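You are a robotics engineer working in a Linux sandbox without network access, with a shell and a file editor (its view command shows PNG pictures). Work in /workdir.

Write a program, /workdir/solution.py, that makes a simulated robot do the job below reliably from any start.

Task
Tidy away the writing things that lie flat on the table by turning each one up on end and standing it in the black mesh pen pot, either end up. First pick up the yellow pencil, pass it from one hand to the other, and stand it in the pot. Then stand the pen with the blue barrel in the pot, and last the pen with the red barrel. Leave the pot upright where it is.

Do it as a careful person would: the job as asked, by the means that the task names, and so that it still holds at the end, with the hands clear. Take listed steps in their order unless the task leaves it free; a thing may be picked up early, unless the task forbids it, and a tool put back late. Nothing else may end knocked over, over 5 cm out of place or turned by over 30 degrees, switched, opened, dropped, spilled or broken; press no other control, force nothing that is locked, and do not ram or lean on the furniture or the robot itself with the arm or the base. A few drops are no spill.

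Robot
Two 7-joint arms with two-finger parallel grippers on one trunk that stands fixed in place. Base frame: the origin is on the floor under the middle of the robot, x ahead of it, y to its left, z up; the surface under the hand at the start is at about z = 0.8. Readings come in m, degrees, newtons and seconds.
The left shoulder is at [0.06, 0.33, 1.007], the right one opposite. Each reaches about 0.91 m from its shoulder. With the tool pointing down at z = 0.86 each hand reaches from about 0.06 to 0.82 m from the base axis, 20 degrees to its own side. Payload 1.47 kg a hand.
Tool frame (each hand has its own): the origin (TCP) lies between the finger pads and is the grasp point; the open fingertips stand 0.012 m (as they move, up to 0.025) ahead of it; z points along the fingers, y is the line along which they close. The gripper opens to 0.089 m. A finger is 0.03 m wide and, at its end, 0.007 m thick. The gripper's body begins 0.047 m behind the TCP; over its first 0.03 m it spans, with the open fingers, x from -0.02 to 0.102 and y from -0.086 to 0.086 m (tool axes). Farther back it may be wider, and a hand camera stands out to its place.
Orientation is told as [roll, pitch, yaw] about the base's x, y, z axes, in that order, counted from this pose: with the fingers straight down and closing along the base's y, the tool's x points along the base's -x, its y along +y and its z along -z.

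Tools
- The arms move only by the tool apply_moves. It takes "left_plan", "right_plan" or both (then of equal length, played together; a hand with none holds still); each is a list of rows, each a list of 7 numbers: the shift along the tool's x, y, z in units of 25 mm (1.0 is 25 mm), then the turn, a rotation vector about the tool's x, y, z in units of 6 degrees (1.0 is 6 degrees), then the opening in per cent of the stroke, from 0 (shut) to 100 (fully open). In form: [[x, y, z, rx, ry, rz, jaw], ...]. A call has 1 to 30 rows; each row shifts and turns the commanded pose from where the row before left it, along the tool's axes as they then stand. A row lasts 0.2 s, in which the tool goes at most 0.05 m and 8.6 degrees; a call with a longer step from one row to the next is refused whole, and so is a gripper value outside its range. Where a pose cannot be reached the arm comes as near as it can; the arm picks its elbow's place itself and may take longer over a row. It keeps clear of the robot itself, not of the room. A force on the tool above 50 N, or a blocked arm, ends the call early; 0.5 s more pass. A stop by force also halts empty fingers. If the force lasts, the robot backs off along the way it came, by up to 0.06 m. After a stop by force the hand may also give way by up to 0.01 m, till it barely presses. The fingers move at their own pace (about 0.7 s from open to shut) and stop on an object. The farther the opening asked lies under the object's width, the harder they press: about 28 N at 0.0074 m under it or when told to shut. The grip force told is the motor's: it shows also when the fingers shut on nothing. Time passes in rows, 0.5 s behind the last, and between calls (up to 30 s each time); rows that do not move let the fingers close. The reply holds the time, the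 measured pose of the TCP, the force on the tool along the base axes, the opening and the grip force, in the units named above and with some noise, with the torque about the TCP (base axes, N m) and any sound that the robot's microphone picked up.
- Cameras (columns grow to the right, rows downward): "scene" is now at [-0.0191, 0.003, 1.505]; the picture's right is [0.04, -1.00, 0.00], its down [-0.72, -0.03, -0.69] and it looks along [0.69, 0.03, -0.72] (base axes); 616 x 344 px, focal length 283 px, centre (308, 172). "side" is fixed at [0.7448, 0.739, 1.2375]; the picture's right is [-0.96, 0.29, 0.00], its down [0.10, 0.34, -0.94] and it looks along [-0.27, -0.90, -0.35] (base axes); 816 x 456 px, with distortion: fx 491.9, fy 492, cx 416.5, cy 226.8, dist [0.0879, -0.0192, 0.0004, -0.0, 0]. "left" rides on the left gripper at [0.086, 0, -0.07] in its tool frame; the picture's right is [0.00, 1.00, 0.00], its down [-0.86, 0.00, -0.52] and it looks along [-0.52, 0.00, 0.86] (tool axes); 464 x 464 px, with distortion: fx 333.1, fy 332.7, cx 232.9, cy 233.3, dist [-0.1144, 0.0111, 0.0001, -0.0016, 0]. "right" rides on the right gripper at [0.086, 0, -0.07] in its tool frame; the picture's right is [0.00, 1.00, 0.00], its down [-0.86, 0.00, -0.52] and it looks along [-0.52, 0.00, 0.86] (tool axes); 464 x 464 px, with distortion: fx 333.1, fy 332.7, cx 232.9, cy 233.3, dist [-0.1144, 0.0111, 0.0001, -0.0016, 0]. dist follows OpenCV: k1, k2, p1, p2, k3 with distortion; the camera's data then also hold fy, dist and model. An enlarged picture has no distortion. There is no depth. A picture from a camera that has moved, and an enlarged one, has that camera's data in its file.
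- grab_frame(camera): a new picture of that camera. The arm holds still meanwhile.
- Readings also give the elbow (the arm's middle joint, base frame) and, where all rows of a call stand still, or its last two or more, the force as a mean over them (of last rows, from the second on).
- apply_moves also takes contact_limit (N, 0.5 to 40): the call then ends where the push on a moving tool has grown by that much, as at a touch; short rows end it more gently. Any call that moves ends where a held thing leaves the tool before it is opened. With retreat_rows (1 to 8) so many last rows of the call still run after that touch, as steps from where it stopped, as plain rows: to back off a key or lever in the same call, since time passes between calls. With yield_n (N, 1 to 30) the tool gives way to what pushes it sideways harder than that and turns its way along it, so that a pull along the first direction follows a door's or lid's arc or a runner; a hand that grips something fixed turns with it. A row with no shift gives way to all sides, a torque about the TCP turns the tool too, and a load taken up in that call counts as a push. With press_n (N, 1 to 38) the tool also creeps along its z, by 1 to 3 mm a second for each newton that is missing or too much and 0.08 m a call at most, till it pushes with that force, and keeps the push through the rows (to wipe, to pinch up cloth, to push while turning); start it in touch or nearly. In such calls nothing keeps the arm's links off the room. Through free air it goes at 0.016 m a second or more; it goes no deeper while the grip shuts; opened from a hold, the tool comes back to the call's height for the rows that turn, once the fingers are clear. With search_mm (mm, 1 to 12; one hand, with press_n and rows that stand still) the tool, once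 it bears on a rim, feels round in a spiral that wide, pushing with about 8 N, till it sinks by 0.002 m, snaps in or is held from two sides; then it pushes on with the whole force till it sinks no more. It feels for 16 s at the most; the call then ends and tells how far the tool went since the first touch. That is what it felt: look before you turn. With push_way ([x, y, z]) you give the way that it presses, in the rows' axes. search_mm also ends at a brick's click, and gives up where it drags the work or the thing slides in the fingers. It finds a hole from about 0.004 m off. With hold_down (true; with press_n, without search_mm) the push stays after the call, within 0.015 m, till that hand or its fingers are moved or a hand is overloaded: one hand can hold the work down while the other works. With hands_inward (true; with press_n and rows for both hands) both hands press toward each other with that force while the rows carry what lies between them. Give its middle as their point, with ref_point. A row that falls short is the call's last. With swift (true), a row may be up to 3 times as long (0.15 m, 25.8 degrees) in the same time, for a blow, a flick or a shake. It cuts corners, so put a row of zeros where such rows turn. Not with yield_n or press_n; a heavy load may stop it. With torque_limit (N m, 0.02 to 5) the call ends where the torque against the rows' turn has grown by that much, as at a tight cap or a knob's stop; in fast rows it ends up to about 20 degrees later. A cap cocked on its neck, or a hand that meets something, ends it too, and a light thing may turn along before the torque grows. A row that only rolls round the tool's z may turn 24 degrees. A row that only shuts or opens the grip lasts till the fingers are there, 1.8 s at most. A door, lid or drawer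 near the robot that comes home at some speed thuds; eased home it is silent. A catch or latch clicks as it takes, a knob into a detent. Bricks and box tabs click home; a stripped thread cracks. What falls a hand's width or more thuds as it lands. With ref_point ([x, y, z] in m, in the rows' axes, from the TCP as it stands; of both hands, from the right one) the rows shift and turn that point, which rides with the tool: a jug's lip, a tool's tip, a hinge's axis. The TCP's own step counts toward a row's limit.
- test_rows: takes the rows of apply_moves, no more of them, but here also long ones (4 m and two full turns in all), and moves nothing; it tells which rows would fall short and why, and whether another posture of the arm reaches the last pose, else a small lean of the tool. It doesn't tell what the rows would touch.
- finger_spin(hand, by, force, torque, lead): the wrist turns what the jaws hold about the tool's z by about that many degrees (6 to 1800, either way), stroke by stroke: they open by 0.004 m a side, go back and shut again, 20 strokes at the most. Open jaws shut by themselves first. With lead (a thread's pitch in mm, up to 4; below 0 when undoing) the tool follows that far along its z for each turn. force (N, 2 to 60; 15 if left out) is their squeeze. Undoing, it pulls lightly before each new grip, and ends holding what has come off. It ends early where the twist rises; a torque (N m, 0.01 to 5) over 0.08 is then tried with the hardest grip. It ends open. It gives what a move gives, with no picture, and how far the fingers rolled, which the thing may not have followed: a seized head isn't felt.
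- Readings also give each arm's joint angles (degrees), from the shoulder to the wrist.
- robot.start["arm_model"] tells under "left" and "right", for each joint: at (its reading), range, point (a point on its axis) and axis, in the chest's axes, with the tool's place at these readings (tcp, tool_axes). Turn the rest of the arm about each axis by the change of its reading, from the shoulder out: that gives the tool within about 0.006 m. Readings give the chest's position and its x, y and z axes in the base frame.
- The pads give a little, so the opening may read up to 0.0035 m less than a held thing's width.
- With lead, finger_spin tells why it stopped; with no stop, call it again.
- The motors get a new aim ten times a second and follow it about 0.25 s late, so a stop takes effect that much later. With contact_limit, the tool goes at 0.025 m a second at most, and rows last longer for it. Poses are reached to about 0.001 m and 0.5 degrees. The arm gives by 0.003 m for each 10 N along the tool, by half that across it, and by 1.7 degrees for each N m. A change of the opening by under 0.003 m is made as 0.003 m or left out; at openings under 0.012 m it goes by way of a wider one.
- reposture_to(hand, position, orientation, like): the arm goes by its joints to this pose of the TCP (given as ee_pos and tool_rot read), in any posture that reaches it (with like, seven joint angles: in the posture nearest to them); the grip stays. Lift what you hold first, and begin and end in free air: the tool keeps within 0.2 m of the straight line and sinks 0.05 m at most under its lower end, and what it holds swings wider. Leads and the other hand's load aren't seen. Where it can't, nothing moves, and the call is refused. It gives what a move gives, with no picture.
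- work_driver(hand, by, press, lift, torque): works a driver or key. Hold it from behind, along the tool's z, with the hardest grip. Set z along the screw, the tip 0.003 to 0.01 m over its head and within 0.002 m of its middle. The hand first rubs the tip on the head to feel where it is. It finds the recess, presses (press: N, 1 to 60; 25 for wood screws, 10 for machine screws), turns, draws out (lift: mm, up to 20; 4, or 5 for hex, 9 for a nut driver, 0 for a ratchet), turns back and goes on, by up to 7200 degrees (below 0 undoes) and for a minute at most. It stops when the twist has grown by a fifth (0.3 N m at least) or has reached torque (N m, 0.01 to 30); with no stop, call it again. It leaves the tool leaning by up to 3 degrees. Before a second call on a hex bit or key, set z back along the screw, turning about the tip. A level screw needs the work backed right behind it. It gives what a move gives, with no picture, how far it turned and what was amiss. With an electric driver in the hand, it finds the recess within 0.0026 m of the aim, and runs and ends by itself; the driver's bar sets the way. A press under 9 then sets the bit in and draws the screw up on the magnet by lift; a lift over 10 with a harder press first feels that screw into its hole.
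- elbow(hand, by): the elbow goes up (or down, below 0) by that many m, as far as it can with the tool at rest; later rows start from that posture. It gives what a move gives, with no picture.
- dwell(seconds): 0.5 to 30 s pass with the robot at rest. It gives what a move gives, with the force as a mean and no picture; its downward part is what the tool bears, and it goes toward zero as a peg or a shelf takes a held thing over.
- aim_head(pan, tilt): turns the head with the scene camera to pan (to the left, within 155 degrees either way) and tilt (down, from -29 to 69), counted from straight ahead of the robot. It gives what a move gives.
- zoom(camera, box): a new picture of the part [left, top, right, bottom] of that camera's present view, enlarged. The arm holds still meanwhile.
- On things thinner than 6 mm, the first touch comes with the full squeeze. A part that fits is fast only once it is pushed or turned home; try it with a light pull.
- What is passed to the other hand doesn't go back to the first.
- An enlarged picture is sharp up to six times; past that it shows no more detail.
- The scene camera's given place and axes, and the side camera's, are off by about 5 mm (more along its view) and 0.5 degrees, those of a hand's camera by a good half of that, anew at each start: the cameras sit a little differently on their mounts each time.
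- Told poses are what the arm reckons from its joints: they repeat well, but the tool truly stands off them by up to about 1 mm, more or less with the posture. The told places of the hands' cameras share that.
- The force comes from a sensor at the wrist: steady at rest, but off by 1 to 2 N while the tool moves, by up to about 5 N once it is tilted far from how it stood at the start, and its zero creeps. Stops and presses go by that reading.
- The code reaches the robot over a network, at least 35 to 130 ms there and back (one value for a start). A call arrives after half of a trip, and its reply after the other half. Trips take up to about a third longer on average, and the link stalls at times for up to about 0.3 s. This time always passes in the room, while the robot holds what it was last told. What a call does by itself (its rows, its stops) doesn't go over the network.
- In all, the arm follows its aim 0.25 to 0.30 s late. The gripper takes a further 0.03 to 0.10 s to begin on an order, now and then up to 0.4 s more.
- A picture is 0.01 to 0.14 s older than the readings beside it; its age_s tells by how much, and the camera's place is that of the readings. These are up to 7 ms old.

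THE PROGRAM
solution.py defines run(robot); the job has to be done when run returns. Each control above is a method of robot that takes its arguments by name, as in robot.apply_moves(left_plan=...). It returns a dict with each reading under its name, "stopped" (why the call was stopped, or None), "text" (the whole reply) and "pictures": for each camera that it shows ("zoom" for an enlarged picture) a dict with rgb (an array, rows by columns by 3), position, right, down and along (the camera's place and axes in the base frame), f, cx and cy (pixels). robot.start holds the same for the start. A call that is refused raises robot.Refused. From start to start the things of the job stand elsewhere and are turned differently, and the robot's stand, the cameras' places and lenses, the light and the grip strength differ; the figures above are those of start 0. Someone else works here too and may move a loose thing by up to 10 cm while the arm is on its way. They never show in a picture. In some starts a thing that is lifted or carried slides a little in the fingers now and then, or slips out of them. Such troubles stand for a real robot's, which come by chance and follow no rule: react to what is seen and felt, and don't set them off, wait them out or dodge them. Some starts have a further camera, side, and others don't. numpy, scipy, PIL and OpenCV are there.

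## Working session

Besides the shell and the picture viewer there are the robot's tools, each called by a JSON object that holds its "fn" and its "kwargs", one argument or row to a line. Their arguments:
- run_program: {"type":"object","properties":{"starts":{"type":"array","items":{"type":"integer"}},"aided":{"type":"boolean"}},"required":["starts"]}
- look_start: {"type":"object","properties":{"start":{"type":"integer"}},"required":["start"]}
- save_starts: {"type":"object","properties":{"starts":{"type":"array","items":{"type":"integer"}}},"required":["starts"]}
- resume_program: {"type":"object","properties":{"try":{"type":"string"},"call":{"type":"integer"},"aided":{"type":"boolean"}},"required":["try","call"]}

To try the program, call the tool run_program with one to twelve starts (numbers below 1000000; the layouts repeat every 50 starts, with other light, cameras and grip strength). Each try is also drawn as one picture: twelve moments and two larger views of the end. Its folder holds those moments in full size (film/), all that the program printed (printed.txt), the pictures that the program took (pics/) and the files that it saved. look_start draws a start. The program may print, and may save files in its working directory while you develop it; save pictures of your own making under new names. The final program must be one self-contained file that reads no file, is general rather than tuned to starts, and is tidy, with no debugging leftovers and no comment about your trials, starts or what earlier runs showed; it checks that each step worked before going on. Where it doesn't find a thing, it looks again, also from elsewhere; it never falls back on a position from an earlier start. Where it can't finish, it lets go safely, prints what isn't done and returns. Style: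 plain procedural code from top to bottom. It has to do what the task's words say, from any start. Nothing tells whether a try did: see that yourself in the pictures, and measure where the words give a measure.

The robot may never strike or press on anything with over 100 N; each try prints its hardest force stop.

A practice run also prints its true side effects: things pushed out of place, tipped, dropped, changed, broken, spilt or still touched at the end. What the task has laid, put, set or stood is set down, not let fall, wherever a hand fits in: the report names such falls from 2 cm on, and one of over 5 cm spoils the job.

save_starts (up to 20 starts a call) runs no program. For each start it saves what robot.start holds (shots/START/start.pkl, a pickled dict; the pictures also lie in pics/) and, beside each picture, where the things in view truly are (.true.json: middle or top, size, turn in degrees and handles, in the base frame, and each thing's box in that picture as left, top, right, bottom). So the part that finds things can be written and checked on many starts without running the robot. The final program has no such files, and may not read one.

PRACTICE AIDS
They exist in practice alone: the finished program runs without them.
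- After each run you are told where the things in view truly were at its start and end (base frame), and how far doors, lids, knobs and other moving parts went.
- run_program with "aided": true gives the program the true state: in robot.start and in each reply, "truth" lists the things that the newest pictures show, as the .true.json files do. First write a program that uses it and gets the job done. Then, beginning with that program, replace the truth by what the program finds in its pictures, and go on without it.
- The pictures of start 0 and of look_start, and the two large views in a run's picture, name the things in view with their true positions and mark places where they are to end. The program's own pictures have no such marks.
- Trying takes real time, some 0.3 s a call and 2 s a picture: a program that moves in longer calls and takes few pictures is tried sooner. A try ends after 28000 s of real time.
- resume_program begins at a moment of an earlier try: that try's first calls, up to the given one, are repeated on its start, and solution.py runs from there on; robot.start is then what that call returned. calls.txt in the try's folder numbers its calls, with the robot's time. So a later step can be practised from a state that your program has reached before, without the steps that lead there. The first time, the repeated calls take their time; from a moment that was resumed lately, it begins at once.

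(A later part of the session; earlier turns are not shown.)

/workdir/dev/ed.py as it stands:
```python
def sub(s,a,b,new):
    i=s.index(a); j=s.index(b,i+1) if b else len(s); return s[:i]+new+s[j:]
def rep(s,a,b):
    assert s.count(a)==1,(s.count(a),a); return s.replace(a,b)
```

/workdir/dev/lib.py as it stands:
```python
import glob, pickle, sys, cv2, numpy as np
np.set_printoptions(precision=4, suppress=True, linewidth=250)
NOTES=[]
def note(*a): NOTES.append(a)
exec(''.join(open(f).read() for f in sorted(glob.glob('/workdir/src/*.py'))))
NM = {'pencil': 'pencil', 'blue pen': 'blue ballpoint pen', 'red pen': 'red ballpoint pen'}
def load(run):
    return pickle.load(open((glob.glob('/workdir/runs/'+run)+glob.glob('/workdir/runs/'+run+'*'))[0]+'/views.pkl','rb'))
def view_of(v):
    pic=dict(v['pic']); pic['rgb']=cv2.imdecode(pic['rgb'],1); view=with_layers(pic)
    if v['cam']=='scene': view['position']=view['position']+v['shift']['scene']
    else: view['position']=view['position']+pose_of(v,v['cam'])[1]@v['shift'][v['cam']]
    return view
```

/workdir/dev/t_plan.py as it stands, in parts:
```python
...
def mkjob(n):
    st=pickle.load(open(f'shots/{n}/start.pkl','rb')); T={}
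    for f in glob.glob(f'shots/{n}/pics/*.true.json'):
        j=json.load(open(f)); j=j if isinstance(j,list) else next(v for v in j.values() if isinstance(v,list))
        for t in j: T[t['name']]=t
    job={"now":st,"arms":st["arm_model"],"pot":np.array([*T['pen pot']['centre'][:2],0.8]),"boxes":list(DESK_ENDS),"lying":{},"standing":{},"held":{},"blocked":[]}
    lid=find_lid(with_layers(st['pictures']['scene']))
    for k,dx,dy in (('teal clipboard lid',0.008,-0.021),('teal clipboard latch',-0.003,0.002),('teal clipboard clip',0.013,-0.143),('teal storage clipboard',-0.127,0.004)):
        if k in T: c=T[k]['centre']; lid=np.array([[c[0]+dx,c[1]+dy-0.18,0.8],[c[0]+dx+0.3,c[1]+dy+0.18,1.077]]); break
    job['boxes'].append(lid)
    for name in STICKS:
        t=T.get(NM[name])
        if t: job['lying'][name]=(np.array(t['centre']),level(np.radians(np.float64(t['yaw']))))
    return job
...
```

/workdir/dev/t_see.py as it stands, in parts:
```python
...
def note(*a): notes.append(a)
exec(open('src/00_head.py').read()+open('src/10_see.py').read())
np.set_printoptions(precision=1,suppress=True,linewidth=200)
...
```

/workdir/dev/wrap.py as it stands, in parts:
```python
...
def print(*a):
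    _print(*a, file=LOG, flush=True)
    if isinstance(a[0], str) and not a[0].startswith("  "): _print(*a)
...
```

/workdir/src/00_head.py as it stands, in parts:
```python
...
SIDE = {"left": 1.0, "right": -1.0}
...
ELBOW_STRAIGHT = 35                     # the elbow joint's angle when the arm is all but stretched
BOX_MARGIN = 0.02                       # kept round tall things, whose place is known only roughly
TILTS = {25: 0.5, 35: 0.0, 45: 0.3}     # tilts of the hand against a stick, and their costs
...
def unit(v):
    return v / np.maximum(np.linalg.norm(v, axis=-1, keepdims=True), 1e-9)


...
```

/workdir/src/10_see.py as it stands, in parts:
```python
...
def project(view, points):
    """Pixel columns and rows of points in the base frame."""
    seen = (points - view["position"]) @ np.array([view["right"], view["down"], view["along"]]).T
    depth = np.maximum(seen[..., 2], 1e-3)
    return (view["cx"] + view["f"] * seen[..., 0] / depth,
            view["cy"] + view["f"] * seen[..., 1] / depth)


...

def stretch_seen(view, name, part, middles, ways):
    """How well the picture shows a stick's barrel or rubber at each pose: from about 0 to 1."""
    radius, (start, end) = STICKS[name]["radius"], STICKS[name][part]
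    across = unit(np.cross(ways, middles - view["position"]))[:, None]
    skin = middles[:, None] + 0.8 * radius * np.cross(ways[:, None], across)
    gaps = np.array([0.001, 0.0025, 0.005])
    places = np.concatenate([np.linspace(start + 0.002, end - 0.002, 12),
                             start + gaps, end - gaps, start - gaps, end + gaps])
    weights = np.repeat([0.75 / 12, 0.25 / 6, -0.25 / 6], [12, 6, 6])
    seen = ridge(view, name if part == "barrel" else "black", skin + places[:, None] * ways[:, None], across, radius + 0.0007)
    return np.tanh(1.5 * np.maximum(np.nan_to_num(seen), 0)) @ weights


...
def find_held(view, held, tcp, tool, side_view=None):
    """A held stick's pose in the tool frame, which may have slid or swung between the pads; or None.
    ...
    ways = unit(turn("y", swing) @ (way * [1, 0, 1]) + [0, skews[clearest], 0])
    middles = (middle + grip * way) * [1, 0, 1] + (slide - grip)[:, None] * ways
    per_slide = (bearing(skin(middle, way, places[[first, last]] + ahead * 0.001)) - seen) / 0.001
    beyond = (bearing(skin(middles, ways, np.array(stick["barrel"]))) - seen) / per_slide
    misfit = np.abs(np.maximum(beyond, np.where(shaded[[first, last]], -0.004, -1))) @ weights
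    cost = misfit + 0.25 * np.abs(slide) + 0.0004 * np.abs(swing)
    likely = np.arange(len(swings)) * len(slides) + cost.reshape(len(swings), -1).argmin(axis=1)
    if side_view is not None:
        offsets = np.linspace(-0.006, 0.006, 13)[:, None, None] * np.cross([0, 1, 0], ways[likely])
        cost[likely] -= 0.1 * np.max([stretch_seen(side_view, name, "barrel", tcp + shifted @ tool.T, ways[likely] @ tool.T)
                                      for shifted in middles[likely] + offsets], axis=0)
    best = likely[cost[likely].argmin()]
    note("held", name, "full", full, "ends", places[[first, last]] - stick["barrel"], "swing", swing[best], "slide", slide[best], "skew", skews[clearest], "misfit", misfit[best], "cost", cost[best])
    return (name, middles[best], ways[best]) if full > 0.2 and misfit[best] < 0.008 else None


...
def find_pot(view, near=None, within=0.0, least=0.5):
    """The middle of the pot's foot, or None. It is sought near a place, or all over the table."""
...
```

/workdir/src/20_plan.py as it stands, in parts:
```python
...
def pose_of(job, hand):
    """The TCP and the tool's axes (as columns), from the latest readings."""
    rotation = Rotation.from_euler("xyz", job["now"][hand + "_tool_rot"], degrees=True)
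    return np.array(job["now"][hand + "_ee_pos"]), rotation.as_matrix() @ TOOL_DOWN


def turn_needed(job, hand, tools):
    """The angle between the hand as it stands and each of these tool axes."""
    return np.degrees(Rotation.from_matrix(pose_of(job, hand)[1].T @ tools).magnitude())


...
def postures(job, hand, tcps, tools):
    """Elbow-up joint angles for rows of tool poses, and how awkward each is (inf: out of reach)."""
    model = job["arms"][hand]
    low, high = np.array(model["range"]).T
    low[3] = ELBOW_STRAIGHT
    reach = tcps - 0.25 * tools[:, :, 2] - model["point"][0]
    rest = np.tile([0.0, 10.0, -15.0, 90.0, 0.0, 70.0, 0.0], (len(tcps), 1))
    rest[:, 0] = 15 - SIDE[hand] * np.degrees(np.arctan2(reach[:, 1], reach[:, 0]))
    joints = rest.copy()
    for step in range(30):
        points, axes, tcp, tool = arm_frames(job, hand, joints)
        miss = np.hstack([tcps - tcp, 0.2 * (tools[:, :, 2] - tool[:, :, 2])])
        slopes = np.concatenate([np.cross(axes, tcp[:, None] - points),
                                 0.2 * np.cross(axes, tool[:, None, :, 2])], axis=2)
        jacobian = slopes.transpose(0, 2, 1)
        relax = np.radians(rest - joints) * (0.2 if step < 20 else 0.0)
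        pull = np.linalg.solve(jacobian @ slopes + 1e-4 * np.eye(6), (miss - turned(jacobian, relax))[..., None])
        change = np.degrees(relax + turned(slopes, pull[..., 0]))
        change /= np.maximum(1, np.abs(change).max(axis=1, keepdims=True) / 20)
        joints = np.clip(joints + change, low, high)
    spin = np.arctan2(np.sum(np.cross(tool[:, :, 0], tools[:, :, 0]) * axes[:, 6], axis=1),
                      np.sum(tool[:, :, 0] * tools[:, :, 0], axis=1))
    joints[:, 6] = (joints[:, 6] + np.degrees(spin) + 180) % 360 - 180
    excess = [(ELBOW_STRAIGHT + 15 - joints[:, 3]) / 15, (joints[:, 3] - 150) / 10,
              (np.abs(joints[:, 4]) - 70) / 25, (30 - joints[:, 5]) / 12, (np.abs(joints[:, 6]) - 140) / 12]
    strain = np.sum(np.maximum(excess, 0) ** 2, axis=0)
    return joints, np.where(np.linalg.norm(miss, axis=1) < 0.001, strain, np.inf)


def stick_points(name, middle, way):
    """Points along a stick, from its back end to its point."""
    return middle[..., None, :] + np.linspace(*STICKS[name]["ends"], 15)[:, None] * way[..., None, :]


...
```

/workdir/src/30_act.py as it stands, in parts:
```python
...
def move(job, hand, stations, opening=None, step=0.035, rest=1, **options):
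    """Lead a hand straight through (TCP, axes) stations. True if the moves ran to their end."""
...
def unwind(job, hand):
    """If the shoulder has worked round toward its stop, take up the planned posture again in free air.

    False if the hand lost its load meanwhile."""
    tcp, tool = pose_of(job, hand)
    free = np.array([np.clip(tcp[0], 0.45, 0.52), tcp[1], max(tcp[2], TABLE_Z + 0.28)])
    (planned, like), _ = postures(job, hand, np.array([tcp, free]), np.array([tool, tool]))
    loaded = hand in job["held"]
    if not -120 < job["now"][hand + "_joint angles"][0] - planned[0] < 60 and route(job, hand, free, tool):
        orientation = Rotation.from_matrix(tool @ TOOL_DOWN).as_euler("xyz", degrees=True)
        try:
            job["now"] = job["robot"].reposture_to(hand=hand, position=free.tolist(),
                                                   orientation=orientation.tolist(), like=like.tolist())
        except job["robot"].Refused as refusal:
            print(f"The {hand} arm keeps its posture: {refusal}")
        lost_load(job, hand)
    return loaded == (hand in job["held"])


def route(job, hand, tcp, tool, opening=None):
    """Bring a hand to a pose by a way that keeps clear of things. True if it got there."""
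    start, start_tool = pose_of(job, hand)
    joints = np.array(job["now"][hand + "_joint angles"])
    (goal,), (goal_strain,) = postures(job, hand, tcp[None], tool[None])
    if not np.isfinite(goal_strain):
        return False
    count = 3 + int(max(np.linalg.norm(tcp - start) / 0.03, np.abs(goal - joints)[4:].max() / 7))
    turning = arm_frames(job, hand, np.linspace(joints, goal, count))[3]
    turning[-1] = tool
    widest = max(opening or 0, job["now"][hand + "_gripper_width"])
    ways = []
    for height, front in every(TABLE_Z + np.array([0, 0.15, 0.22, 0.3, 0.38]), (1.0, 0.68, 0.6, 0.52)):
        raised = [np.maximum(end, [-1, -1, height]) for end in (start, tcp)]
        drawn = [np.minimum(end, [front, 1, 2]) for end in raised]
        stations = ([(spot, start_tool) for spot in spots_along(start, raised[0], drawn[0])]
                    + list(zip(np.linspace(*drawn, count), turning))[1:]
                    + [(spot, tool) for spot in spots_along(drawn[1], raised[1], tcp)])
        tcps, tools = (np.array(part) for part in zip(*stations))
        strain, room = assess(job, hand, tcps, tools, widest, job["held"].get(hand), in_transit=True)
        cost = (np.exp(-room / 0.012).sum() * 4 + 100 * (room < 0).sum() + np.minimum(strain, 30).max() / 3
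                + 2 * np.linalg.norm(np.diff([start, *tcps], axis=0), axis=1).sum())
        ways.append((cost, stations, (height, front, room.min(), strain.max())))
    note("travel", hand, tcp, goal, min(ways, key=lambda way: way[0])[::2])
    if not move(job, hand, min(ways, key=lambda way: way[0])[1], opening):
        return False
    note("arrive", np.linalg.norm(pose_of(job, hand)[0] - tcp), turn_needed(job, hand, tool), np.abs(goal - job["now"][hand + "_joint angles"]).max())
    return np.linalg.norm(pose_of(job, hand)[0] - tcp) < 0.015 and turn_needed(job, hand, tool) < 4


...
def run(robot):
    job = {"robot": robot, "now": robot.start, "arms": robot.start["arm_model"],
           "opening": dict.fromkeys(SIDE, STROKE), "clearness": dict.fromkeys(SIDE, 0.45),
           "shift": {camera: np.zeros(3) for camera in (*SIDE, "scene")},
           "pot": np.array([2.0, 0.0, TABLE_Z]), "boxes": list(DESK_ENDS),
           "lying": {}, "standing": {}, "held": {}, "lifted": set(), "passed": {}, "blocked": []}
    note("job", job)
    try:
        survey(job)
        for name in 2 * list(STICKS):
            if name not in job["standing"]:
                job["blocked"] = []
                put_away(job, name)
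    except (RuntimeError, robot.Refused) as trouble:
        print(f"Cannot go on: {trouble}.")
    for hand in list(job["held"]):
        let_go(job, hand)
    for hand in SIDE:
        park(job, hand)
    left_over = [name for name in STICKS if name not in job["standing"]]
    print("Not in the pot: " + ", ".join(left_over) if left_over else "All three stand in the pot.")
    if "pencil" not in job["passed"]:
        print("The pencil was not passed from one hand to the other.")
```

```bash
cd /workdir && python3 - <<'EOF'
import sys; sys.path.insert(0,'dev')
from ed import *
s=open('src/00_head.py').read()
s=rep(s,'''BOX_MARGIN = 0.02''','''UPPER_ARM = np.array([0.15, 0.37])      # about where the left upper arm is, seen from above, when parked
BOX_MARGIN = 0.02''')
open('src/00_head.py','w').write(s)
s=open('src/20_plan.py').read()
s=rep(s,'''    excess = [(ELBOW_STRAIGHT + 15 - joints[:, 3]) / 15, (joints[:, 3] - 150) / 10,
              (np.abs(joints[:, 4]) - 70) / 25, (30 - joints[:, 5]) / 12, (np.abs(joints[:, 6]) - 140) / 12]
    strain = np.sum(np.maximum(excess, 0) ** 2, axis=0)
''','''    to_other_arm = np.linalg.norm(points[:, 5, :2] - UPPER_ARM * [1, -SIDE[hand]], axis=1)
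    excess = [(ELBOW_STRAIGHT + 15 - joints[:, 3]) / 15, (joints[:, 3] - 150) / 10,
              (np.abs(joints[:, 4]) - 70) / 25, (30 - joints[:, 5]) / 12,
              (np.abs(joints[:, 6]) - 140) / 12, (0.3 - to_other_arm) / 0.05]
    strain = np.sum(np.maximum(excess, 0) ** 2, axis=0)
    for tcp, tool in job["missed"][hand]:
        apart = np.linalg.norm(tcps - tcp, axis=1) + 0.2 * np.linalg.norm(tools[:, :, 2] - tool[:, 2], axis=1)
        strain += 6 * np.exp(-apart / 0.06)
''')
open('src/20_plan.py','w').write(s)
s=open('src/30_act.py').read()
s=rep(s,'''    if not move(job, hand, min(ways, key=lambda way: way[0])[1], opening):
        return False
''','''    loaded = hand in job["held"]
    move(job, hand, min(ways, key=lambda way: way[0])[1], opening)
    if loaded and hand not in job["held"]:
        return False
''')
s=rep(s,'''    return np.linalg.norm(pose_of(job, hand)[0] - tcp) < 0.015 and turn_needed(job, hand, tool) < 4
''','''    arrived = np.linalg.norm(pose_of(job, hand)[0] - tcp) < 0.015 and turn_needed(job, hand, tool) < 4
    if not arrived:
        job["missed"][hand].append((tcp, tool))
    return arrived
''')
s=rep(s,'''"""Bring a hand to a pose by a way that keeps clear of things. True if it got there."""''','''"""Bring a hand to a pose by a way that keeps clear of things. True if it got there.

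    A pose that it did not get to is noted, so that later plans avoid it."""''')
s=rep(s,'''"passed": {}, "blocked": []}''','''"passed": {}, "blocked": [],
           "missed": {hand: [] for hand in SIDE}}''')
open('src/30_act.py','w').write(s)
EOF
grep -n "job *=" dev/t_plan.py | head -3
cat > dev/t_held.py <<'EOF'
import sys; sys.path.insert(0,'dev')
from lib import *
import time
# side-view checks only
for d in [d for p in sys.argv[1:] for d in sorted(glob.glob('runs/'+p+'*'))]:
  run=d[5:]
  V=load(run)
  for i,v in enumerate(V[:-1]):
    h=v['cam']; s=V[i+1]
    if h not in v['held'] or s['call']!=v['call']+1 or s['cam']==h or v['who'][-2] not in ('bring_over_pot','pass_over'): continue
    view=view_of(v); tcp,tool=pose_of(v,h); name,m,w=v['held'][h]
    t=v['truth'][NM[name]]; tm=(t['centre']-tcp)@tool
    out=[]
    side=view_of(s)
    pot=find_pot(side,v['pot'],0.015); ps=NOTES[-1][2]
    for sv in (None,side):
        r=find_held(view,v['held'][h],tcp,tool,sv); n=NOTES[-1]
        out.append((None if r is None else [float(x) for x in ((r[1]-tm)*1000).round(1)],float(n[7]),round(float(n[9])*1000,1), None if r is None else round(float(abs(np.degrees(np.arcsin((tool@r[2])[2])))))))
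    print(run,i,name[:4],s['cam'],'prior',((m-tm)*1000).round(1),*out,'tilt',t.get('tilt'),'pot',None if pot is None else ((pot-v['pot'])[:2]*1000).round(1),round(ps,2))
EOF
python3 dev/t_held.py 014 013 | cut -c1-200
```

```text
9:    job={"now":st,"arms":st["arm_model"],"pot":np.array([*T['pen pot']['centre'][:2],0.8]),"boxes":list(DESK_ENDS),"lying":{},"standing":{},"held":{},"blocked":[]}
19:    try: job=mkjob(n)
014_start19 14 penc scene prior [-1.5  0.3 -1.6] ([-1.9, 0.8, -1.0], -0.75, 0.0, 1) ([-1.8, 0.8, -1.2], -0.5, 0.0, 0) tilt 53 pot None 0.0
014_start19 26 penc left prior [ 0.3 -0.4 -0.3] ([-0.1, 0.6, -0.6], 0.0, -0.5, 83) ([-0.8, 0.6, -2.2], 1.0, -2.0, 83) tilt 96 pot [ 4.7 -5.3] 1.28
014_start19 36 blue right prior [ 1.3 -1.2  0.8] ([1.1, -1.0, 1.2], -0.75, 0.0, 84) ([0.1, -1.0, -1.4], 2.25, 2.0, 81) tilt 84 pot [1.1 6.2] 1.13
014_start19 46 red  left prior [ 0.4 -0.2 -4. ] ([1.1, 0.8, -3.3], 0.0, 1.0, 87) ([1.6, 0.7, -5.3], 2.0, 0.0, 89) tilt 97 pot [ 6.2 -7.2] 1.1
014_start19 48 red  left prior [ 1.7  0.6 -4.9] ([1.4, 1.3, -5.2], 0.0, -0.5, 86) ([1.6, 1.3, -5.6], 0.5, -0.5, 87) tilt 100 pot [ 6.3 -7.4] 1.11
014_start23 10 penc scene prior [ 0.6  0.6 -0.4] ([0.1, 0.6, -0.7], 0.0, 0.5, 0) ([1.3, 0.5, 2.8], -2.25, -2.5, 2) tilt 1 pot None 0.0
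014_start23 36 penc left prior [-1.2 -0.1 -2.1] ([-1.2, -0.1, -2.1], 0.0, 0.0, 78) ([-1.1, -0.1, -2.5], 0.5, 0.0, 77) tilt 102 pot [ 1.9 -3.4] 1.18
014_start23 46 blue left prior [-0.7 -2.  -0. ] ([-0.4, -1.6, 0.4], 0.0, -0.5, 86) ([-0.4, -1.6, 0.4], 0.0, -0.5, 86) tilt 86 pot [ 0.5 -2.4] 1.16
014_start23 56 red  left prior [-1.5  2.8 -6.9] ([-0.8, 0.2, -6.1], 0.0, 1.0, 86) ([-2.0, 0.2, -2.3], -4.0, 3.0, 84) tilt 94 pot [ 1.2 -1. ] 1.15
014_start24 11 penc scene prior [-0.5 -0.  -2. ] ([-0.5, -0.0, -2.0], 0.0, 0.0, 0) ([0.7, 0.0, 0.6], -1.5, 2.5, 2) tilt 1 pot None 0.0
014_start24 21 blue left prior [-1.1  0.6 -1.4] ([-1.5, 0.6, -1.7], 0.0, -0.5, 86) ([-2.1, 0.7, 0.7], -2.75, 0.5, 88) tilt 86 pot [-0.5  6.4] 1.37
014_start25 10 penc scene prior [-0.4 -0.3 -1.6] ([-0.3, -0.8, -1.6], 0.0, 0.0, 0) ([-0.3, -0.8, -1.6], 0.0, 0.0, 0) tilt 1 pot None 0.08
014_start25 13 penc left prior [ 0.2 -0.8 -1.2] ([0.2, -0.0, -1.2], 0.0, 0.0, 82) ([0.2, -0.1, -1.9], 0.5, 0.5, 82) tilt 82 pot [-1.8 -4.3] 1.11
014_start25 23 blue left prior [-0.9  1.4 -1.4] ([-0.9, 0.9, -1.4], 0.0, 0.0, 84) ([-0.2, 1.0, -2.8], 1.75, -0.5, 82) tilt 84 pot [-1.8 -2.6] 1.11
014_start25 33 red  right prior [-1.9 -1.6 -1.9] ([-2.3, 0.8, -2.2], 0.0, -0.5, 85) ([0.3, 0.7, -9.7], 9.5, -2.0, 83) tilt 93 pot [-1.1  6.4] 0.98
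014_start25 35 red  right prior [ 0.1  1.4 -9.7] ([0.5, 1.9, -9.5], 0.0, 0.5, 84) ([0.5, 1.9, -9.5], 0.0, 0.5, 84) tilt 102 pot [-1.2  5.9] 0.99
014_start25 39 red  right prior [  0.1   1.8 -10.4] ([0.1, 2.1, -10.4], 0.0, 0.0, 84) ([-2.2, 2.1, -4.3], -8.0, 1.0, 78) tilt 103 pot [-9.4  0.2] 0.98
014_start25 41 red  right prior [-1.5  1.7 -4.4] ([-1.0, -0.9, -4.1], 0.0, 0.5, 86) ([-0.9, -0.9, -5.0], 1.0, 0.0, 87) tilt 94 pot [-9.2  0.4] 0.99
014_start25 43 red  right prior [-1.1 -0.3 -4.8] ([-1.2, 1.8, -4.8], 0.0, 0.0, 84) ([-0.3, 1.8, -7.2], 3.0, -0.5, 85) tilt 96 pot [-9.3  0.1] 0.99
014_start25 53 red  right prior [-1.5  1.  -3.7] ([-1.1, 1.3, -3.3], 0.0, 0.5, 86) ([0.3, 1.2, -7.8], 5.0, -1.5, 88) tilt 94 pot [-2.6  2.4] 0.97
014_start25 55 red  right prior [-0.5  1.5 -8. ] ([-0.5, 1.7, -8.0], 0.0, 0.0, 86) ([-0.5, 1.7, -8.0], 0.0, 0.0, 86) tilt 99 pot [-2.5  2.4] 0.98
013_start13 14 penc scene prior [-0.4 -0.3 -0.6] ([-1.0, -0.3, -0.6], -0.5, -0.5, 0) ([-0.2, -0.3, 1.7], -2.0, 1.5, 2) tilt 53 pot None 0.0
013_start13 17 penc left prior [-1.4  0.1 -0.1] ([-1.4, 0.1, -0.1], 0.0, 0.0, 77) ([-1.6, 0.1, -0.6], 0.25, 0.5, 77) tilt 84 pot [ 4.4 -4.2] 1.13
013_start13 26 blue right prior [-0.1 -1.   0.6] ([-0.1, -1.4, 0.6], 0.0, 0.0, 85) ([0.5, -1.4, 2.8], -1.5, -2.0, 86) tilt 86 pot [-4.3 -3. ] 1.14
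013_start13 35 red  left prior [-1.1  0.9 -1.5] ([-1.1, 0.6, -1.5], 0.0, 0.0, 86) ([-0.6, 0.6, -3.5], 2.0, -1.0, 88) tilt 94 pot [ 4.4 -4.3] 0.93
013_start13 37 red  left prior [-1.2  0.6 -3.5] ([-0.5, 0.6, -2.8], 0.0, 1.0, 85) ([-0.6, 0.6, -3.4], 0.5, 0.5, 85) tilt 90 pot [ 4.7 -4.6] 0.87
013_start15 16 penc scene prior [-0.5 -0.9 -1.6] ([-0.5, -0.9, -1.6], 0.0, 0.0, 0) ([-0.3, -0.9, -0.9], -0.5, 0.5, 1) tilt 0 pot None 0.0
013_start15 19 penc left prior [ 0.6 -0.2 -1. ] ([0.8, 0.0, -1.1], 0.25, 0.0, 78) ([1.2, 0.0, 0.6], -0.75, -1.5, 77) tilt 94 pot [1.2 3.2] 1.25
013_start15 28 blue left prior [ 0.4 -1.6  1.5] ([0.4, -2.4, 1.5], 0.0, 0.0, 86) ([1.0, -2.4, 3.7], -1.75, -2.0, 88) tilt 88 pot [4.3 4.4] 1.31
013_start15 30 blue left prior [ 1.3 -2.4  3.4] ([1.4, -2.4, 2.6], 0.75, 0.5, 85) ([1.7, -2.4, 3.7], 0.0, -0.5, 86) tilt 85 pot [4.1 4.7] 1.3
013_start15 39 red  left prior [ 5.2 -0.7 -6.8] ([2.3, -0.3, -9.6], 0.0, -4.0, 88) ([-1.7, -0.1, 2.0], -12.25, 2.5, 76) tilt 102 pot [4.6 5.1] 1.23
013_start15 41 red  left prior [-2.   0.6  2.1] ([-1.6, 0.1, 1.9], 0.5, 0.0, 87) ([-1.1, 0.1, 1.0], 1.5, -0.5, 88) tilt 92 pot [4.7 5.2] 1.23
013_start17 21 penc scene prior [ 0.8  1.1 -1.4] ([1.0, 0.5, -1.6], 0.25, 0.0, 1) ([1.9, 0.5, 0.6], -1.0, -2.0, 1) tilt 1 pot None 0.33
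013_start17 24 penc left prior [-3.4 -0.7  0.3] ([-0.9, -0.5, -0.6], 2.75, 1.0, 78) ([-0.9, -0.5, -0.6], 2.75, 1.0, 78) tilt 90 pot [0.5 0.6] 1.38
013_start17 33 blue right prior [ 0.3 -2.6  0.6] ([-0.1, -2.1, 1.0], -0.75, 0.0, 85) ([-0.4, -2.1, -0.1], 0.0, 1.0, 86) tilt 91 pot [3.1 2.6] 1.04
013_start17 42 red  left prior [-1.3 -0.1 -3. ] ([-0.6, 0.4, -2.3], 0.0, 1.0, 86) ([-0.6, 0.4, -1.7], -0.5, 1.5, 86) tilt 94 pot [0.1 0.6] 1.2
013_start17 44 red  left prior [-1.1 -0.1 -2.2] ([-1.1, 1.4, -2.2], 0.0, 0.0, 87) ([-1.1, 1.4, -1.6], -0.5, 0.5, 86) tilt 93 pot [0.1 0.4] 1.2
013_start18 12 penc scene prior [-1.2  0.1 -0.5] ([-1.2, -1.3, -0.5], 0.0, 0.0, 0) ([-1.6, -1.3, -0.9], 0.25, -0.5, 0) tilt 82 pot [ 0.2 -0.2] 0.82
013_start18 15 penc left prior [0.2 0.6 0.8] ([-0.4, 1.7, 0.6], -0.25, 0.5, 78) ([-1.0, 1.6, -1.6], 1.0, 2.5, 77) tilt 88 pot [ 3.1 -4.2] 1.03
013_start18 24 blue left prior [ 0.4 -0.9 -1.5] ([-0.1, -1.3, -1.0], -1.0, 0.0, 85) ([0.3, -1.4, 0.7], -2.25, -1.5, 84) tilt 93 pot [ 0.8 -2.7] 1.33
013_start18 36 red  right prior [-0.2 -1.   1.4] ([0.7, -0.6, 1.3], 1.0, -0.5, 87) ([0.6, -0.6, 0.6], 1.5, 0.0, 87) tilt 90 pot [0.4 1.4] 1.13
013_start21 16 penc scene prior [-0.1  0.2  0.1] ([-0.5, 0.2, -0.1], 0.0, -0.5, 0) ([-0.8, 0.2, -0.7], 0.5, -1.0, 0) tilt 0 pot None 0.33
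013_start21 19 penc left prior [-0.3  0.6 -1. ] ([0.4, 0.3, -0.3], 0.0, -1.0, 77) ([0.7, 0.3, 0.7], -0.5, -2.0, 78) tilt 77 pot [ 0.7 -1.9] 1.25
013_start21 28 blue left prior [-1.1  1.  -1.7] ([-1.1, 0.3, -1.7], 0.0, 0.0, 84) ([-1.1, 0.3, -0.7], -1.0, 0.5, 85) tilt 84 pot [ 1.2 -3.3] 1.22
013_start21 40 red  left prior [-1.5  1.6 -3.5] ([-0.4, 0.9, -2.4], 0.0, 1.5, 86) ([-0.4, 0.9, -1.7], -0.5, 2.0, 86) tilt 91 pot [ 0.5 -3.3] 1.11
```

```bash
cd /workdir && cat dev/views.py && python3 dev/views.py 014_start25:33:34:53:54 014_start19:46:47
```

```text
import pickle,sys,cv2,numpy as np,glob
ims=[]
for a in sys.argv[1:]:
    run,*ids=a.split(':'); d=glob.glob('runs/'+run+'*')[0] if not glob.glob('runs/'+run) else 'runs/'+run
    V=pickle.load(open(d+'/views.pkl','rb'))
    for i in map(int,ids):
        im=cv2.imdecode(V[i]['pic']['rgb'],1); k=344/im.shape[0]; im=cv2.resize(im,None,fx=k,fy=k,interpolation=cv2.INTER_AREA)
        cv2.putText(im,f"{run[-7:]} {i} {V[i]['cam']}",(5,20),0,0.6,(255,255,0),2); ims.append(im)
rows=[[]]
for im in ims:
    if sum(i.shape[1] for i in rows[-1])+im.shape[1]>1400: rows.append([])
    rows[-1].append(im)
rows=[np.hstack(r) for r in rows]; W=max(r.shape[1] for r in rows)
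cv2.imwrite('dev/g.png',np.vstack([np.pad(r,((0,0),(0,W-r.shape[1]),(0,0))) for r in rows])[...,::-1])
```

View /workdir/dev/g.png

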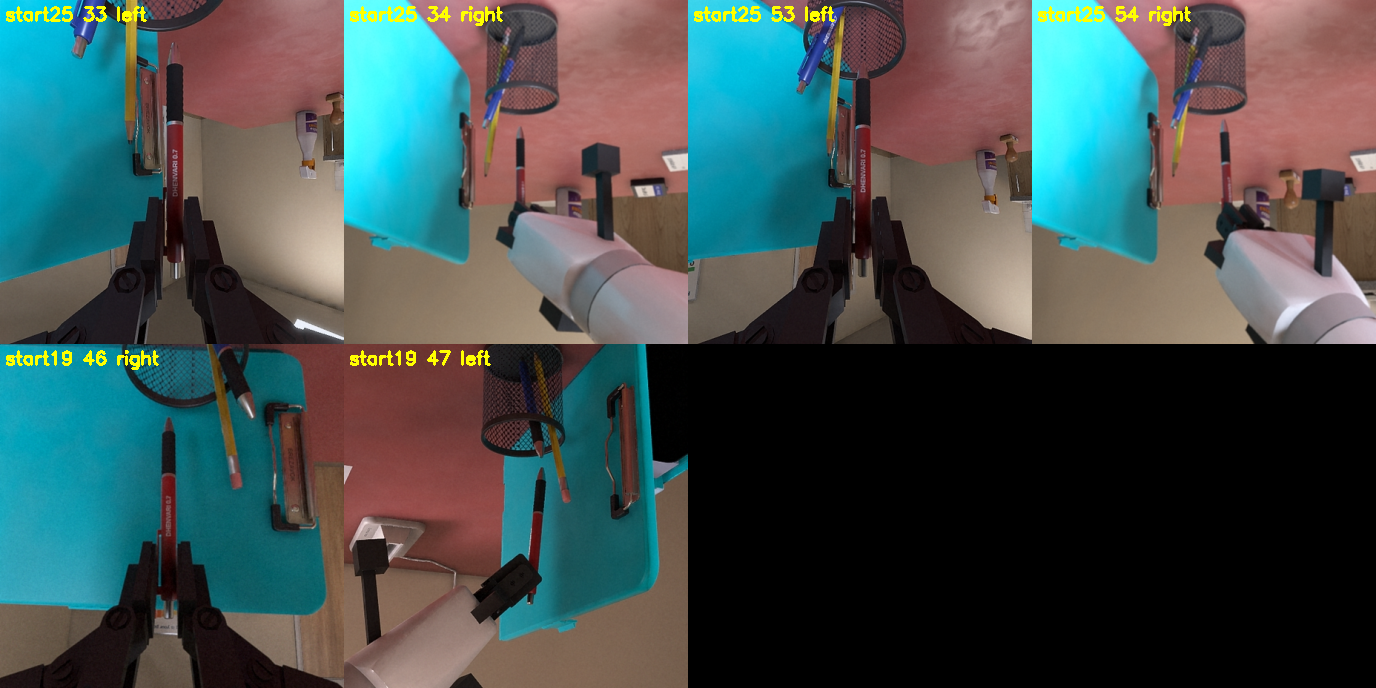

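```bash
cd /workdir && python3 - <<'EOF'
import sys; sys.path.insert(0,'dev')
from ed import *
s=open('src/10_see.py').read()
s=sub(s,'''        offsets = np.linspace(-0.006, 0.006, 13)''','''    best = likely[cost''','''        across = unit(np.cross(tool @ way, tcp - side_view["position"]))
        shown = [[stretch_seen(side_view, name, part, tcp + offset * across + middles[likely] @ tool.T, ways[likely] @ tool.T)
                  for part in ("barrel", "rubber") if part in stick] for offset in np.linspace(-0.007, 0.007, 29)]
        cost[likely] -= 0.1 * np.mean(shown, axis=1).max(axis=0)
''')
open('src/10_see.py','w').write(s)
s=open('dev/t_plan.py').read()
s=rep(s,'"blocked":[]}','"blocked":[],"missed":{"left":[],"right":[]}}')
open('dev/t_plan.py','w').write(s)
s=open('dev/t_held.py').read()
s=rep(s,"""    pot=find_pot(side,v['pot'],0.015); ps=NOTES[-1][2]\n""","")
s=sub(s,"""    print(run,i""",None,"""    print(run[4:],i,name[:4],s['cam'][0],'own',out[0][0] and out[0][0][2],'side',*out[1],'T',t.get('tilt'))\n""")
open('dev/t_held.py','w').write(s)
EOF
python3 dev/t_held.py 014 013 | cut -c1-200
```

```text
start19 14 penc s own -1.0 side [-1.7, 0.8, -0.5] -1.0 -0.5 1 T 53
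start19 26 penc l own -0.6 side [-0.8, 0.6, -2.2] 1.0 -2.0 83 T 96
start19 36 blue r own 1.2 side [0.7, -1.0, -0.1] 0.75 1.0 83 T 84
start19 46 red  l own -3.3 side [1.2, 0.8, -4.2] 0.75 0.5 88 T 97
start19 48 red  l own -5.2 side [1.4, 1.3, -5.2] 0.0 -0.5 86 T 100
start23 10 penc s own -0.7 side [1.3, 0.5, 2.8] -2.25 -2.5 2 T 1
start23 36 penc l own -2.1 side [-0.9, -0.1, -2.9] 1.0 0.0 77 T 102
start23 46 blue l own 0.4 side [-0.3, -1.6, 1.0] -0.5 -1.0 87 T 86
start23 56 red  l own -6.1 side [-2.0, 0.2, -1.6] -4.5 3.5 84 T 94
start24 11 penc s own -2.0 side [0.7, 0.0, 0.6] -1.5 2.5 2 T 1
start24 21 blue l own -1.7 side [-1.5, 0.6, -1.7] 0.0 -0.5 86 T 86
start25 10 penc s own -1.6 side [-0.3, -0.8, -1.6] 0.0 0.0 0 T 1
start25 13 penc l own -1.2 side [0.2, -0.1, -1.9] 0.5 0.5 82 T 82
start25 23 blue l own -1.4 side [-0.5, 1.0, -2.5] 1.25 -0.5 83 T 84
start25 33 red  r own -2.2 side [-2.9, 0.8, -0.5] -2.0 0.0 84 T 93
start25 35 red  r own -9.5 side [-2.6, 2.0, -0.5] -11.25 2.5 75 T 102
start25 39 red  r own -10.4 side [-2.6, 2.1, -2.9] -9.75 1.5 76 T 103
start25 41 red  r own -4.1 side [-1.2, -0.9, -3.7] -0.5 0.5 86 T 94
start25 43 red  r own -4.8 side [-1.4, 1.8, -3.5] -1.5 0.5 83 T 96
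start25 53 red  r own -3.3 side [-1.4, 1.3, -2.3] -1.0 1.0 85 T 94
start25 55 red  r own -8.0 side [-1.0, 1.7, -6.7] -1.5 0.5 84 T 99
start13 14 penc s own -0.6 side [0.3, -0.3, 2.7] -2.5 2.5 2 T 53
start13 17 penc l own -0.1 side [-1.6, 0.1, -0.6] 0.25 0.5 77 T 84
start13 26 blue r own 0.6 side [0.7, -1.5, 3.3] -1.75 -2.5 86 T 86
start13 35 red  l own -1.5 side [-0.6, 0.6, -3.5] 2.0 -1.0 88 T 94
start13 37 red  l own -2.8 side [-0.6, 0.6, -3.4] 0.5 0.5 85 T 90
start15 16 penc s own -1.6 side [-0.1, -0.9, -0.5] -0.75 1.0 1 T 0
start15 19 penc l own -1.1 side [1.3, 0.0, 1.1] -1.0 -2.0 77 T 94
start15 28 blue l own 1.5 side [0.9, -2.4, 3.1] -1.25 -1.5 87 T 88
start15 30 blue l own 2.6 side [1.5, -2.4, 3.2] 0.25 0.0 86 T 85
start15 39 red  l own -9.6 side [-0.7, -0.1, -0.5] -9.75 1.0 78 T 102
start15 41 red  l own 1.9 side [-1.4, 0.1, 1.8] 0.75 0.0 87 T 92
start17 21 penc s own -1.6 side [1.9, 0.5, 0.6] -1.0 -2.0 1 T 1
start17 24 penc l own -0.6 side [-1.1, -0.5, -1.1] 3.0 0.5 78 T 90
start17 33 blue r own 1.0 side [-0.4, -2.1, -0.1] 0.0 1.0 86 T 91
start17 42 red  l own -2.3 side [-0.6, 0.4, -2.3] 0.0 1.0 86 T 94
start17 44 red  l own -2.2 side [-0.6, 1.4, -2.7] 0.75 0.0 87 T 93
start18 12 penc s own -0.5 side [-1.5, -1.3, -1.1] 0.5 -0.5 0 T 82
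start18 15 penc l own 0.6 side [-1.0, 1.6, -1.6] 1.0 2.5 77 T 88
start18 24 blue l own -1.0 side [0.2, -1.3, 0.1] -1.75 -1.0 84 T 93
start18 36 red  r own 1.3 side [0.6, -0.6, 0.6] 1.5 0.0 87 T 90
start21 16 penc s own -0.1 side [-0.8, 0.2, -0.7] 0.5 -1.0 0 T 0
start21 19 penc l own -0.3 side [0.9, 0.2, 1.3] -0.75 -2.5 78 T 77
start21 28 blue l own -1.7 side [-0.2, 0.3, -2.9] 1.75 0.0 82 T 84
start21 40 red  l own -2.4 side [-0.4, 0.9, -1.7] -0.5 2.0 86 T 91
```

```bash
cd /workdir && cat > dev/o_held.py <<'EOF'
import sys; sys.path.insert(0,'dev')
from lib import *
ims=[]
for a in sys.argv[1:]:
    run,i=a.split(':'); i=int(i); V=load(run); v=V[i]; s=V[i+1]; h=v['cam']
    view=view_of(v); side=view_of(s); tcp,tool=pose_of(v,h)
    r=find_held(view,v['held'][h],tcp,tool,side); print(NOTES[-1][2:], v['truth'][NM[r[0]]], (tool@r[2]).round(3))
    for vw,L in ((side,None),(side,r[0]),(side,'black')):
        im=vw['rgb'].copy() if L is None else np.repeat(np.uint8(np.clip((vw[L]-(vw[L].min() if L=='black' else -0.2))*(80 if L=='black' else 150),0,255))[...,None],3,2)
        c,rw=project(vw,tcp+stick_points(*r)@tool.T); x0,y0=int(c.mean())-90,int(rw.mean())-140; 
        im=cv2.warpAffine(im,np.array([[2.,0,-2*x0],[0,2,-2*y0]]),(360,560))
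        for x,y in zip(c,rw): cv2.circle(im,(int(2*(x-x0)),int(2*(y-y0))),2,(255,255,0),-1)
        ims.append(im)
cv2.imwrite('dev/g.png',cv2.resize(np.hstack(ims)[...,::-1],None,fx=.65,fy=.65,interpolation=cv2.INTER_AREA))
EOF
python3 dev/o_held.py 014_start19:48 014_start25:55 | sed 's/np.float64//g' | cut -c1-700
```

```text
('full', np.float32(1.0), 'ends', array([ 0.0045, -0.0005]), 'swing', (0.0), 'slide', (-0.0004999999999999727), 'skew', (0.035), 'misfit', (0.0016267176564699545), 'cost', (-0.0648383865626457)) {'name': 'red ballpoint pen', 'centre': [0.778, 0.053, 0.986], 'size': [0.13, 0.012, 0.01], 'yaw': -22.0, 'tilt': 100, 'foot_top_z': [0.921, 1.05]} [ 0.069  0.001 -0.998]
('full', np.float32(1.0), 'ends', array([0.003, 0.   ]), 'swing', (-1.5), 'slide', (0.0005000000000000282), 'skew', (0.05), 'misfit', (0.0010389696955742003), 'cost', (-0.05581086971324568)) {'name': 'red ballpoint pen', 'centre': [0.708, 0.035, 0.987], 'size': [0.13, 0.012, 0.01], 'yaw': 43.0, 'tilt': 99, 'foot_top_z': [0.922, 1.052]} [ 0.043  0.088 -0.995]
```

View /workdir/dev/g.png

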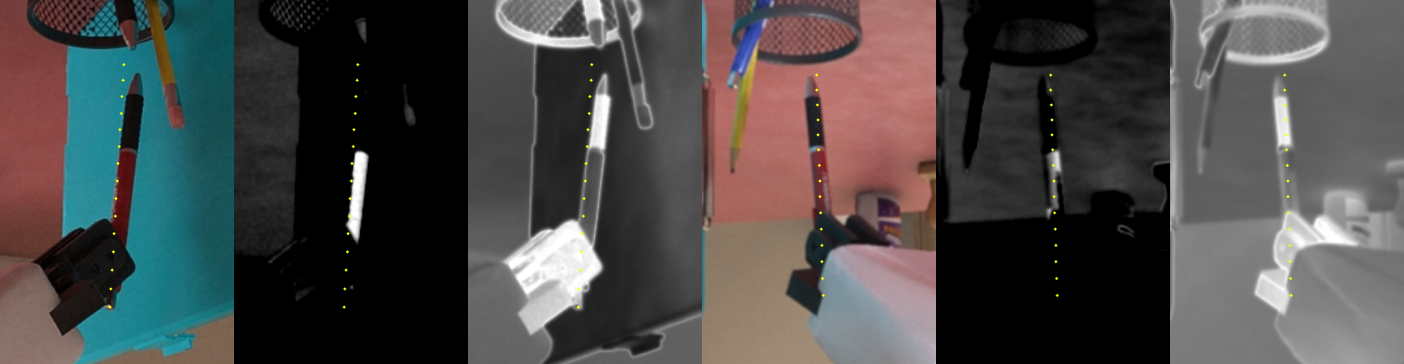

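```bash
cd /workdir && python3 - <<'EOF'
import sys; sys.path.insert(0,'dev')
from ed import *
s=open('src/10_see.py').read()
s=rep(s,'def stretch_seen(view, name, part, middles, ways):','def stretch_seen(view, name, part, middles, ways, play=0.0007):')
s=rep(s,'across, radius + 0.0007)','across, radius + play)')
s=sub(s,'''        across = unit(np.cross(tool @ way''','''    best = likely[cost''','''        offsets = np.outer(np.linspace(-0.007, 0.007, 29), unit(np.cross(tool @ way, tcp - side_view["position"])))
        shown = [[stretch_seen(side_view, name, part, shifted, ways[likely] @ tool.T, play=-0.0007)
                  for part in ("barrel", "rubber") if part in stick]
                 for shifted in tcp + offsets[:, None] + middles[likely] @ tool.T]
        cost[likely] -= 0.2 * np.mean(shown, axis=1).max(axis=0)
''')
open('src/10_see.py','w').write(s)
EOF
python3 dev/t_held.py 014 013 | cut -c1-200 | tr -d ',[]' | awk '{printf "%s:%s %s z=%s sw=%s | ", $1,$2,$3,$10,$11; n++; s+=$10*$10} END{print sqrt(s/n)}'
```

```text
start19:14 penc z=-2.3 sw=0.25 | start19:26 penc z=-2.2 sw=1.0 | start19:36 blue z=0.6 sw=0.0 | start19:46 red z=-3.2 sw=-0.25 | start19:48 red z=-5.1 sw=-0.25 | start23:10 penc z=-0.2 sw=-0.25 | start23:36 penc z=-3.1 sw=1.25 | start23:46 blue z=1.5 sw=-0.75 | start23:56 red z=2.2 sw=-8.5 | start24:11 penc z=-5.1 sw=2.0 | start24:21 blue z=-1.7 sw=0.0 | start25:10 penc z=-0.5 sw=-0.75 | start25:13 penc z=-1.9 sw=0.5 | start25:23 blue z=-2.3 sw=1.0 | start25:33 red z=2.1 sw=-5.0 | start25:35 red z=-2.0 sw=-9.5 | start25:39 red z=-2.1 sw=-10.5 | start25:41 red z=-3.4 sw=-1.0 | start25:43 red z=-1.5 sw=-4.0 | start25:53 red z=-4.1 sw=0.75 | start25:55 red z=-3.5 sw=-5.0 | start13:14 penc z=-0.4 sw=-0.75 | start13:17 penc z=-0.1 sw=0.0 | start13:26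 blue z=2.8 sw=-1.5 | start13:35 red z=-2.7 sw=1.25 | start13:37 red z=-3.4 sw=0.5 | start15:16 penc z=-1.4 sw=-0.25 | start15:19 penc z=0.6 sw=-0.75 | start15:28 blue z=3.1 sw=-1.25 | start15:30 blue z=3.7 sw=0.0 | start15:39 red z=-0.4 sw=-10.0 | start15:41 red z=0.2 sw=2.25 | start17:21 penc z=-1.8 sw=0.5 | start17:24 penc z=0.4 sw=2.25 | start17:33 blue z=-0.2 sw=0.25 | start17:42 red z=-2.6 sw=0.5 | start17:44 red z=-3.8 sw=2.0 | start18:12 penc z=-0.9 sw=0.25 | start18:15 penc z=-1.6 sw=1.0 | start18:24 blue z=0.1 sw=-1.75 | start18:36 red z=1.3 sw=1.0 | start21:16 penc z=-0.7 sw=0.5 | start21:19 penc z=0.7 sw=-0.5 | start21:28 blue z=-2.9 sw=1.75 | start21:40 red z=-3.5 sw=1.25 | 2.40947
```

```bash
cd /workdir && cat > /tmp/a.py <<'EOF'
import sys; sys.path.insert(0,'dev')
from lib import *
import lib
src=open('src/10_see.py').read().replace("    best = likely[cost[likely].argmin()]\n","    best = likely[cost[likely].argmin()]\n    DBG.update(locals())\n")
lib.DBG={}; exec(src,lib.__dict__)
for a in sys.argv[1:]:
    run,i=a.split(':'); i=int(i); V=load(run); v=V[i]; s=V[i+1]; h=v['cam']
    lib.find_held(view_of(v),v['held'][h],*pose_of(v,h),view_of(s)); D=lib.DBG
    sh=np.array(D['shown']); m=sh.mean(1); k=m.argmax(0); idx=np.arange(80,161,6)
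    print(a); print(D['swings'][idx]); print(m.max(0)[idx].round(3)); print((k[idx]-14)/2); print((D['cost'][D['likely']]+0.2*m.max(0))[idx].round(4)); print(D['slide'][D['likely']][idx]*1000)
EOF
python3 /tmp/a.py 014_start19:48 014_start24:11 014_start25:33
```

```text
014_start19:48
[-10.   -8.5  -7.   -5.5  -4.   -2.5  -1.    0.5   2.    3.5   5.    6.5   8.    9.5]
[0.5   0.581 0.617 0.621 0.623 0.649 0.653 0.641 0.56  0.381 0.276 0.234 0.163 0.137]
[ 5.   2.5  0.5  0.5 -0.5 -3.  -3.5 -5.  -7.  -7.  -7.  -7.  -7.  -7. ]
[0.0057 0.0045 0.004  0.0037 0.0033 0.0028 0.0021 0.0021 0.0029 0.0036 0.0042 0.0048 0.0057 0.0063]
[ 4.5  4.   3.   2.   1.5  0.5  0.  -0.5 -1.  -1.5 -2.  -2.5 -3.  -3. ]
014_start24:11
[-10.   -8.5  -7.   -5.5  -4.   -2.5  -1.    0.5   2.    3.5   5.    6.5   8.    9.5]
[0.165 0.168 0.208 0.259 0.365 0.487 0.539 0.51  0.555 0.432 0.301 0.217 0.188 0.179]
[-0.5  3.5  3.   3.5  2.   0.5 -1.  -2.  -3.  -5.  -7.  -6.  -6.  -6. ]
[0.0177 0.0145 0.0115 0.0087 0.0061 0.0036 0.0013 0.001  0.0029 0.0043 0.0054 0.0066 0.0076 0.0086]
[ 20.5  16.5  13.   10.    7.    4.    1.5  -0.5  -3.   -5.   -7.   -8.5 -10.5 -12. ]
014_start25:33
[-10.   -8.5  -7.   -5.5  -4.   -2.5  -1.    0.5   2.    3.5   5.    6.5   8.    9.5]
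[0.309 0.492 0.539 0.541 0.538 0.53  0.529 0.53  0.532 0.503 0.466 0.419 0.407 0.398]
[-7.  -7.  -7.  -6.5 -6.  -4.5 -3.5 -2.5 -1.5 -0.5  0.5  2.5  3.5  5. ]
[0.0061 0.0049 0.0039 0.0029 0.0019 0.0014 0.0008 0.0008 0.0017 0.0024 0.0031 0.0038 0.0045 0.0052]
[ 3.   2.5  1.5  1.   0.5  0.5  0.  -0.5 -1.  -1.  -1.5 -1.5 -1.5 -2. ]
```

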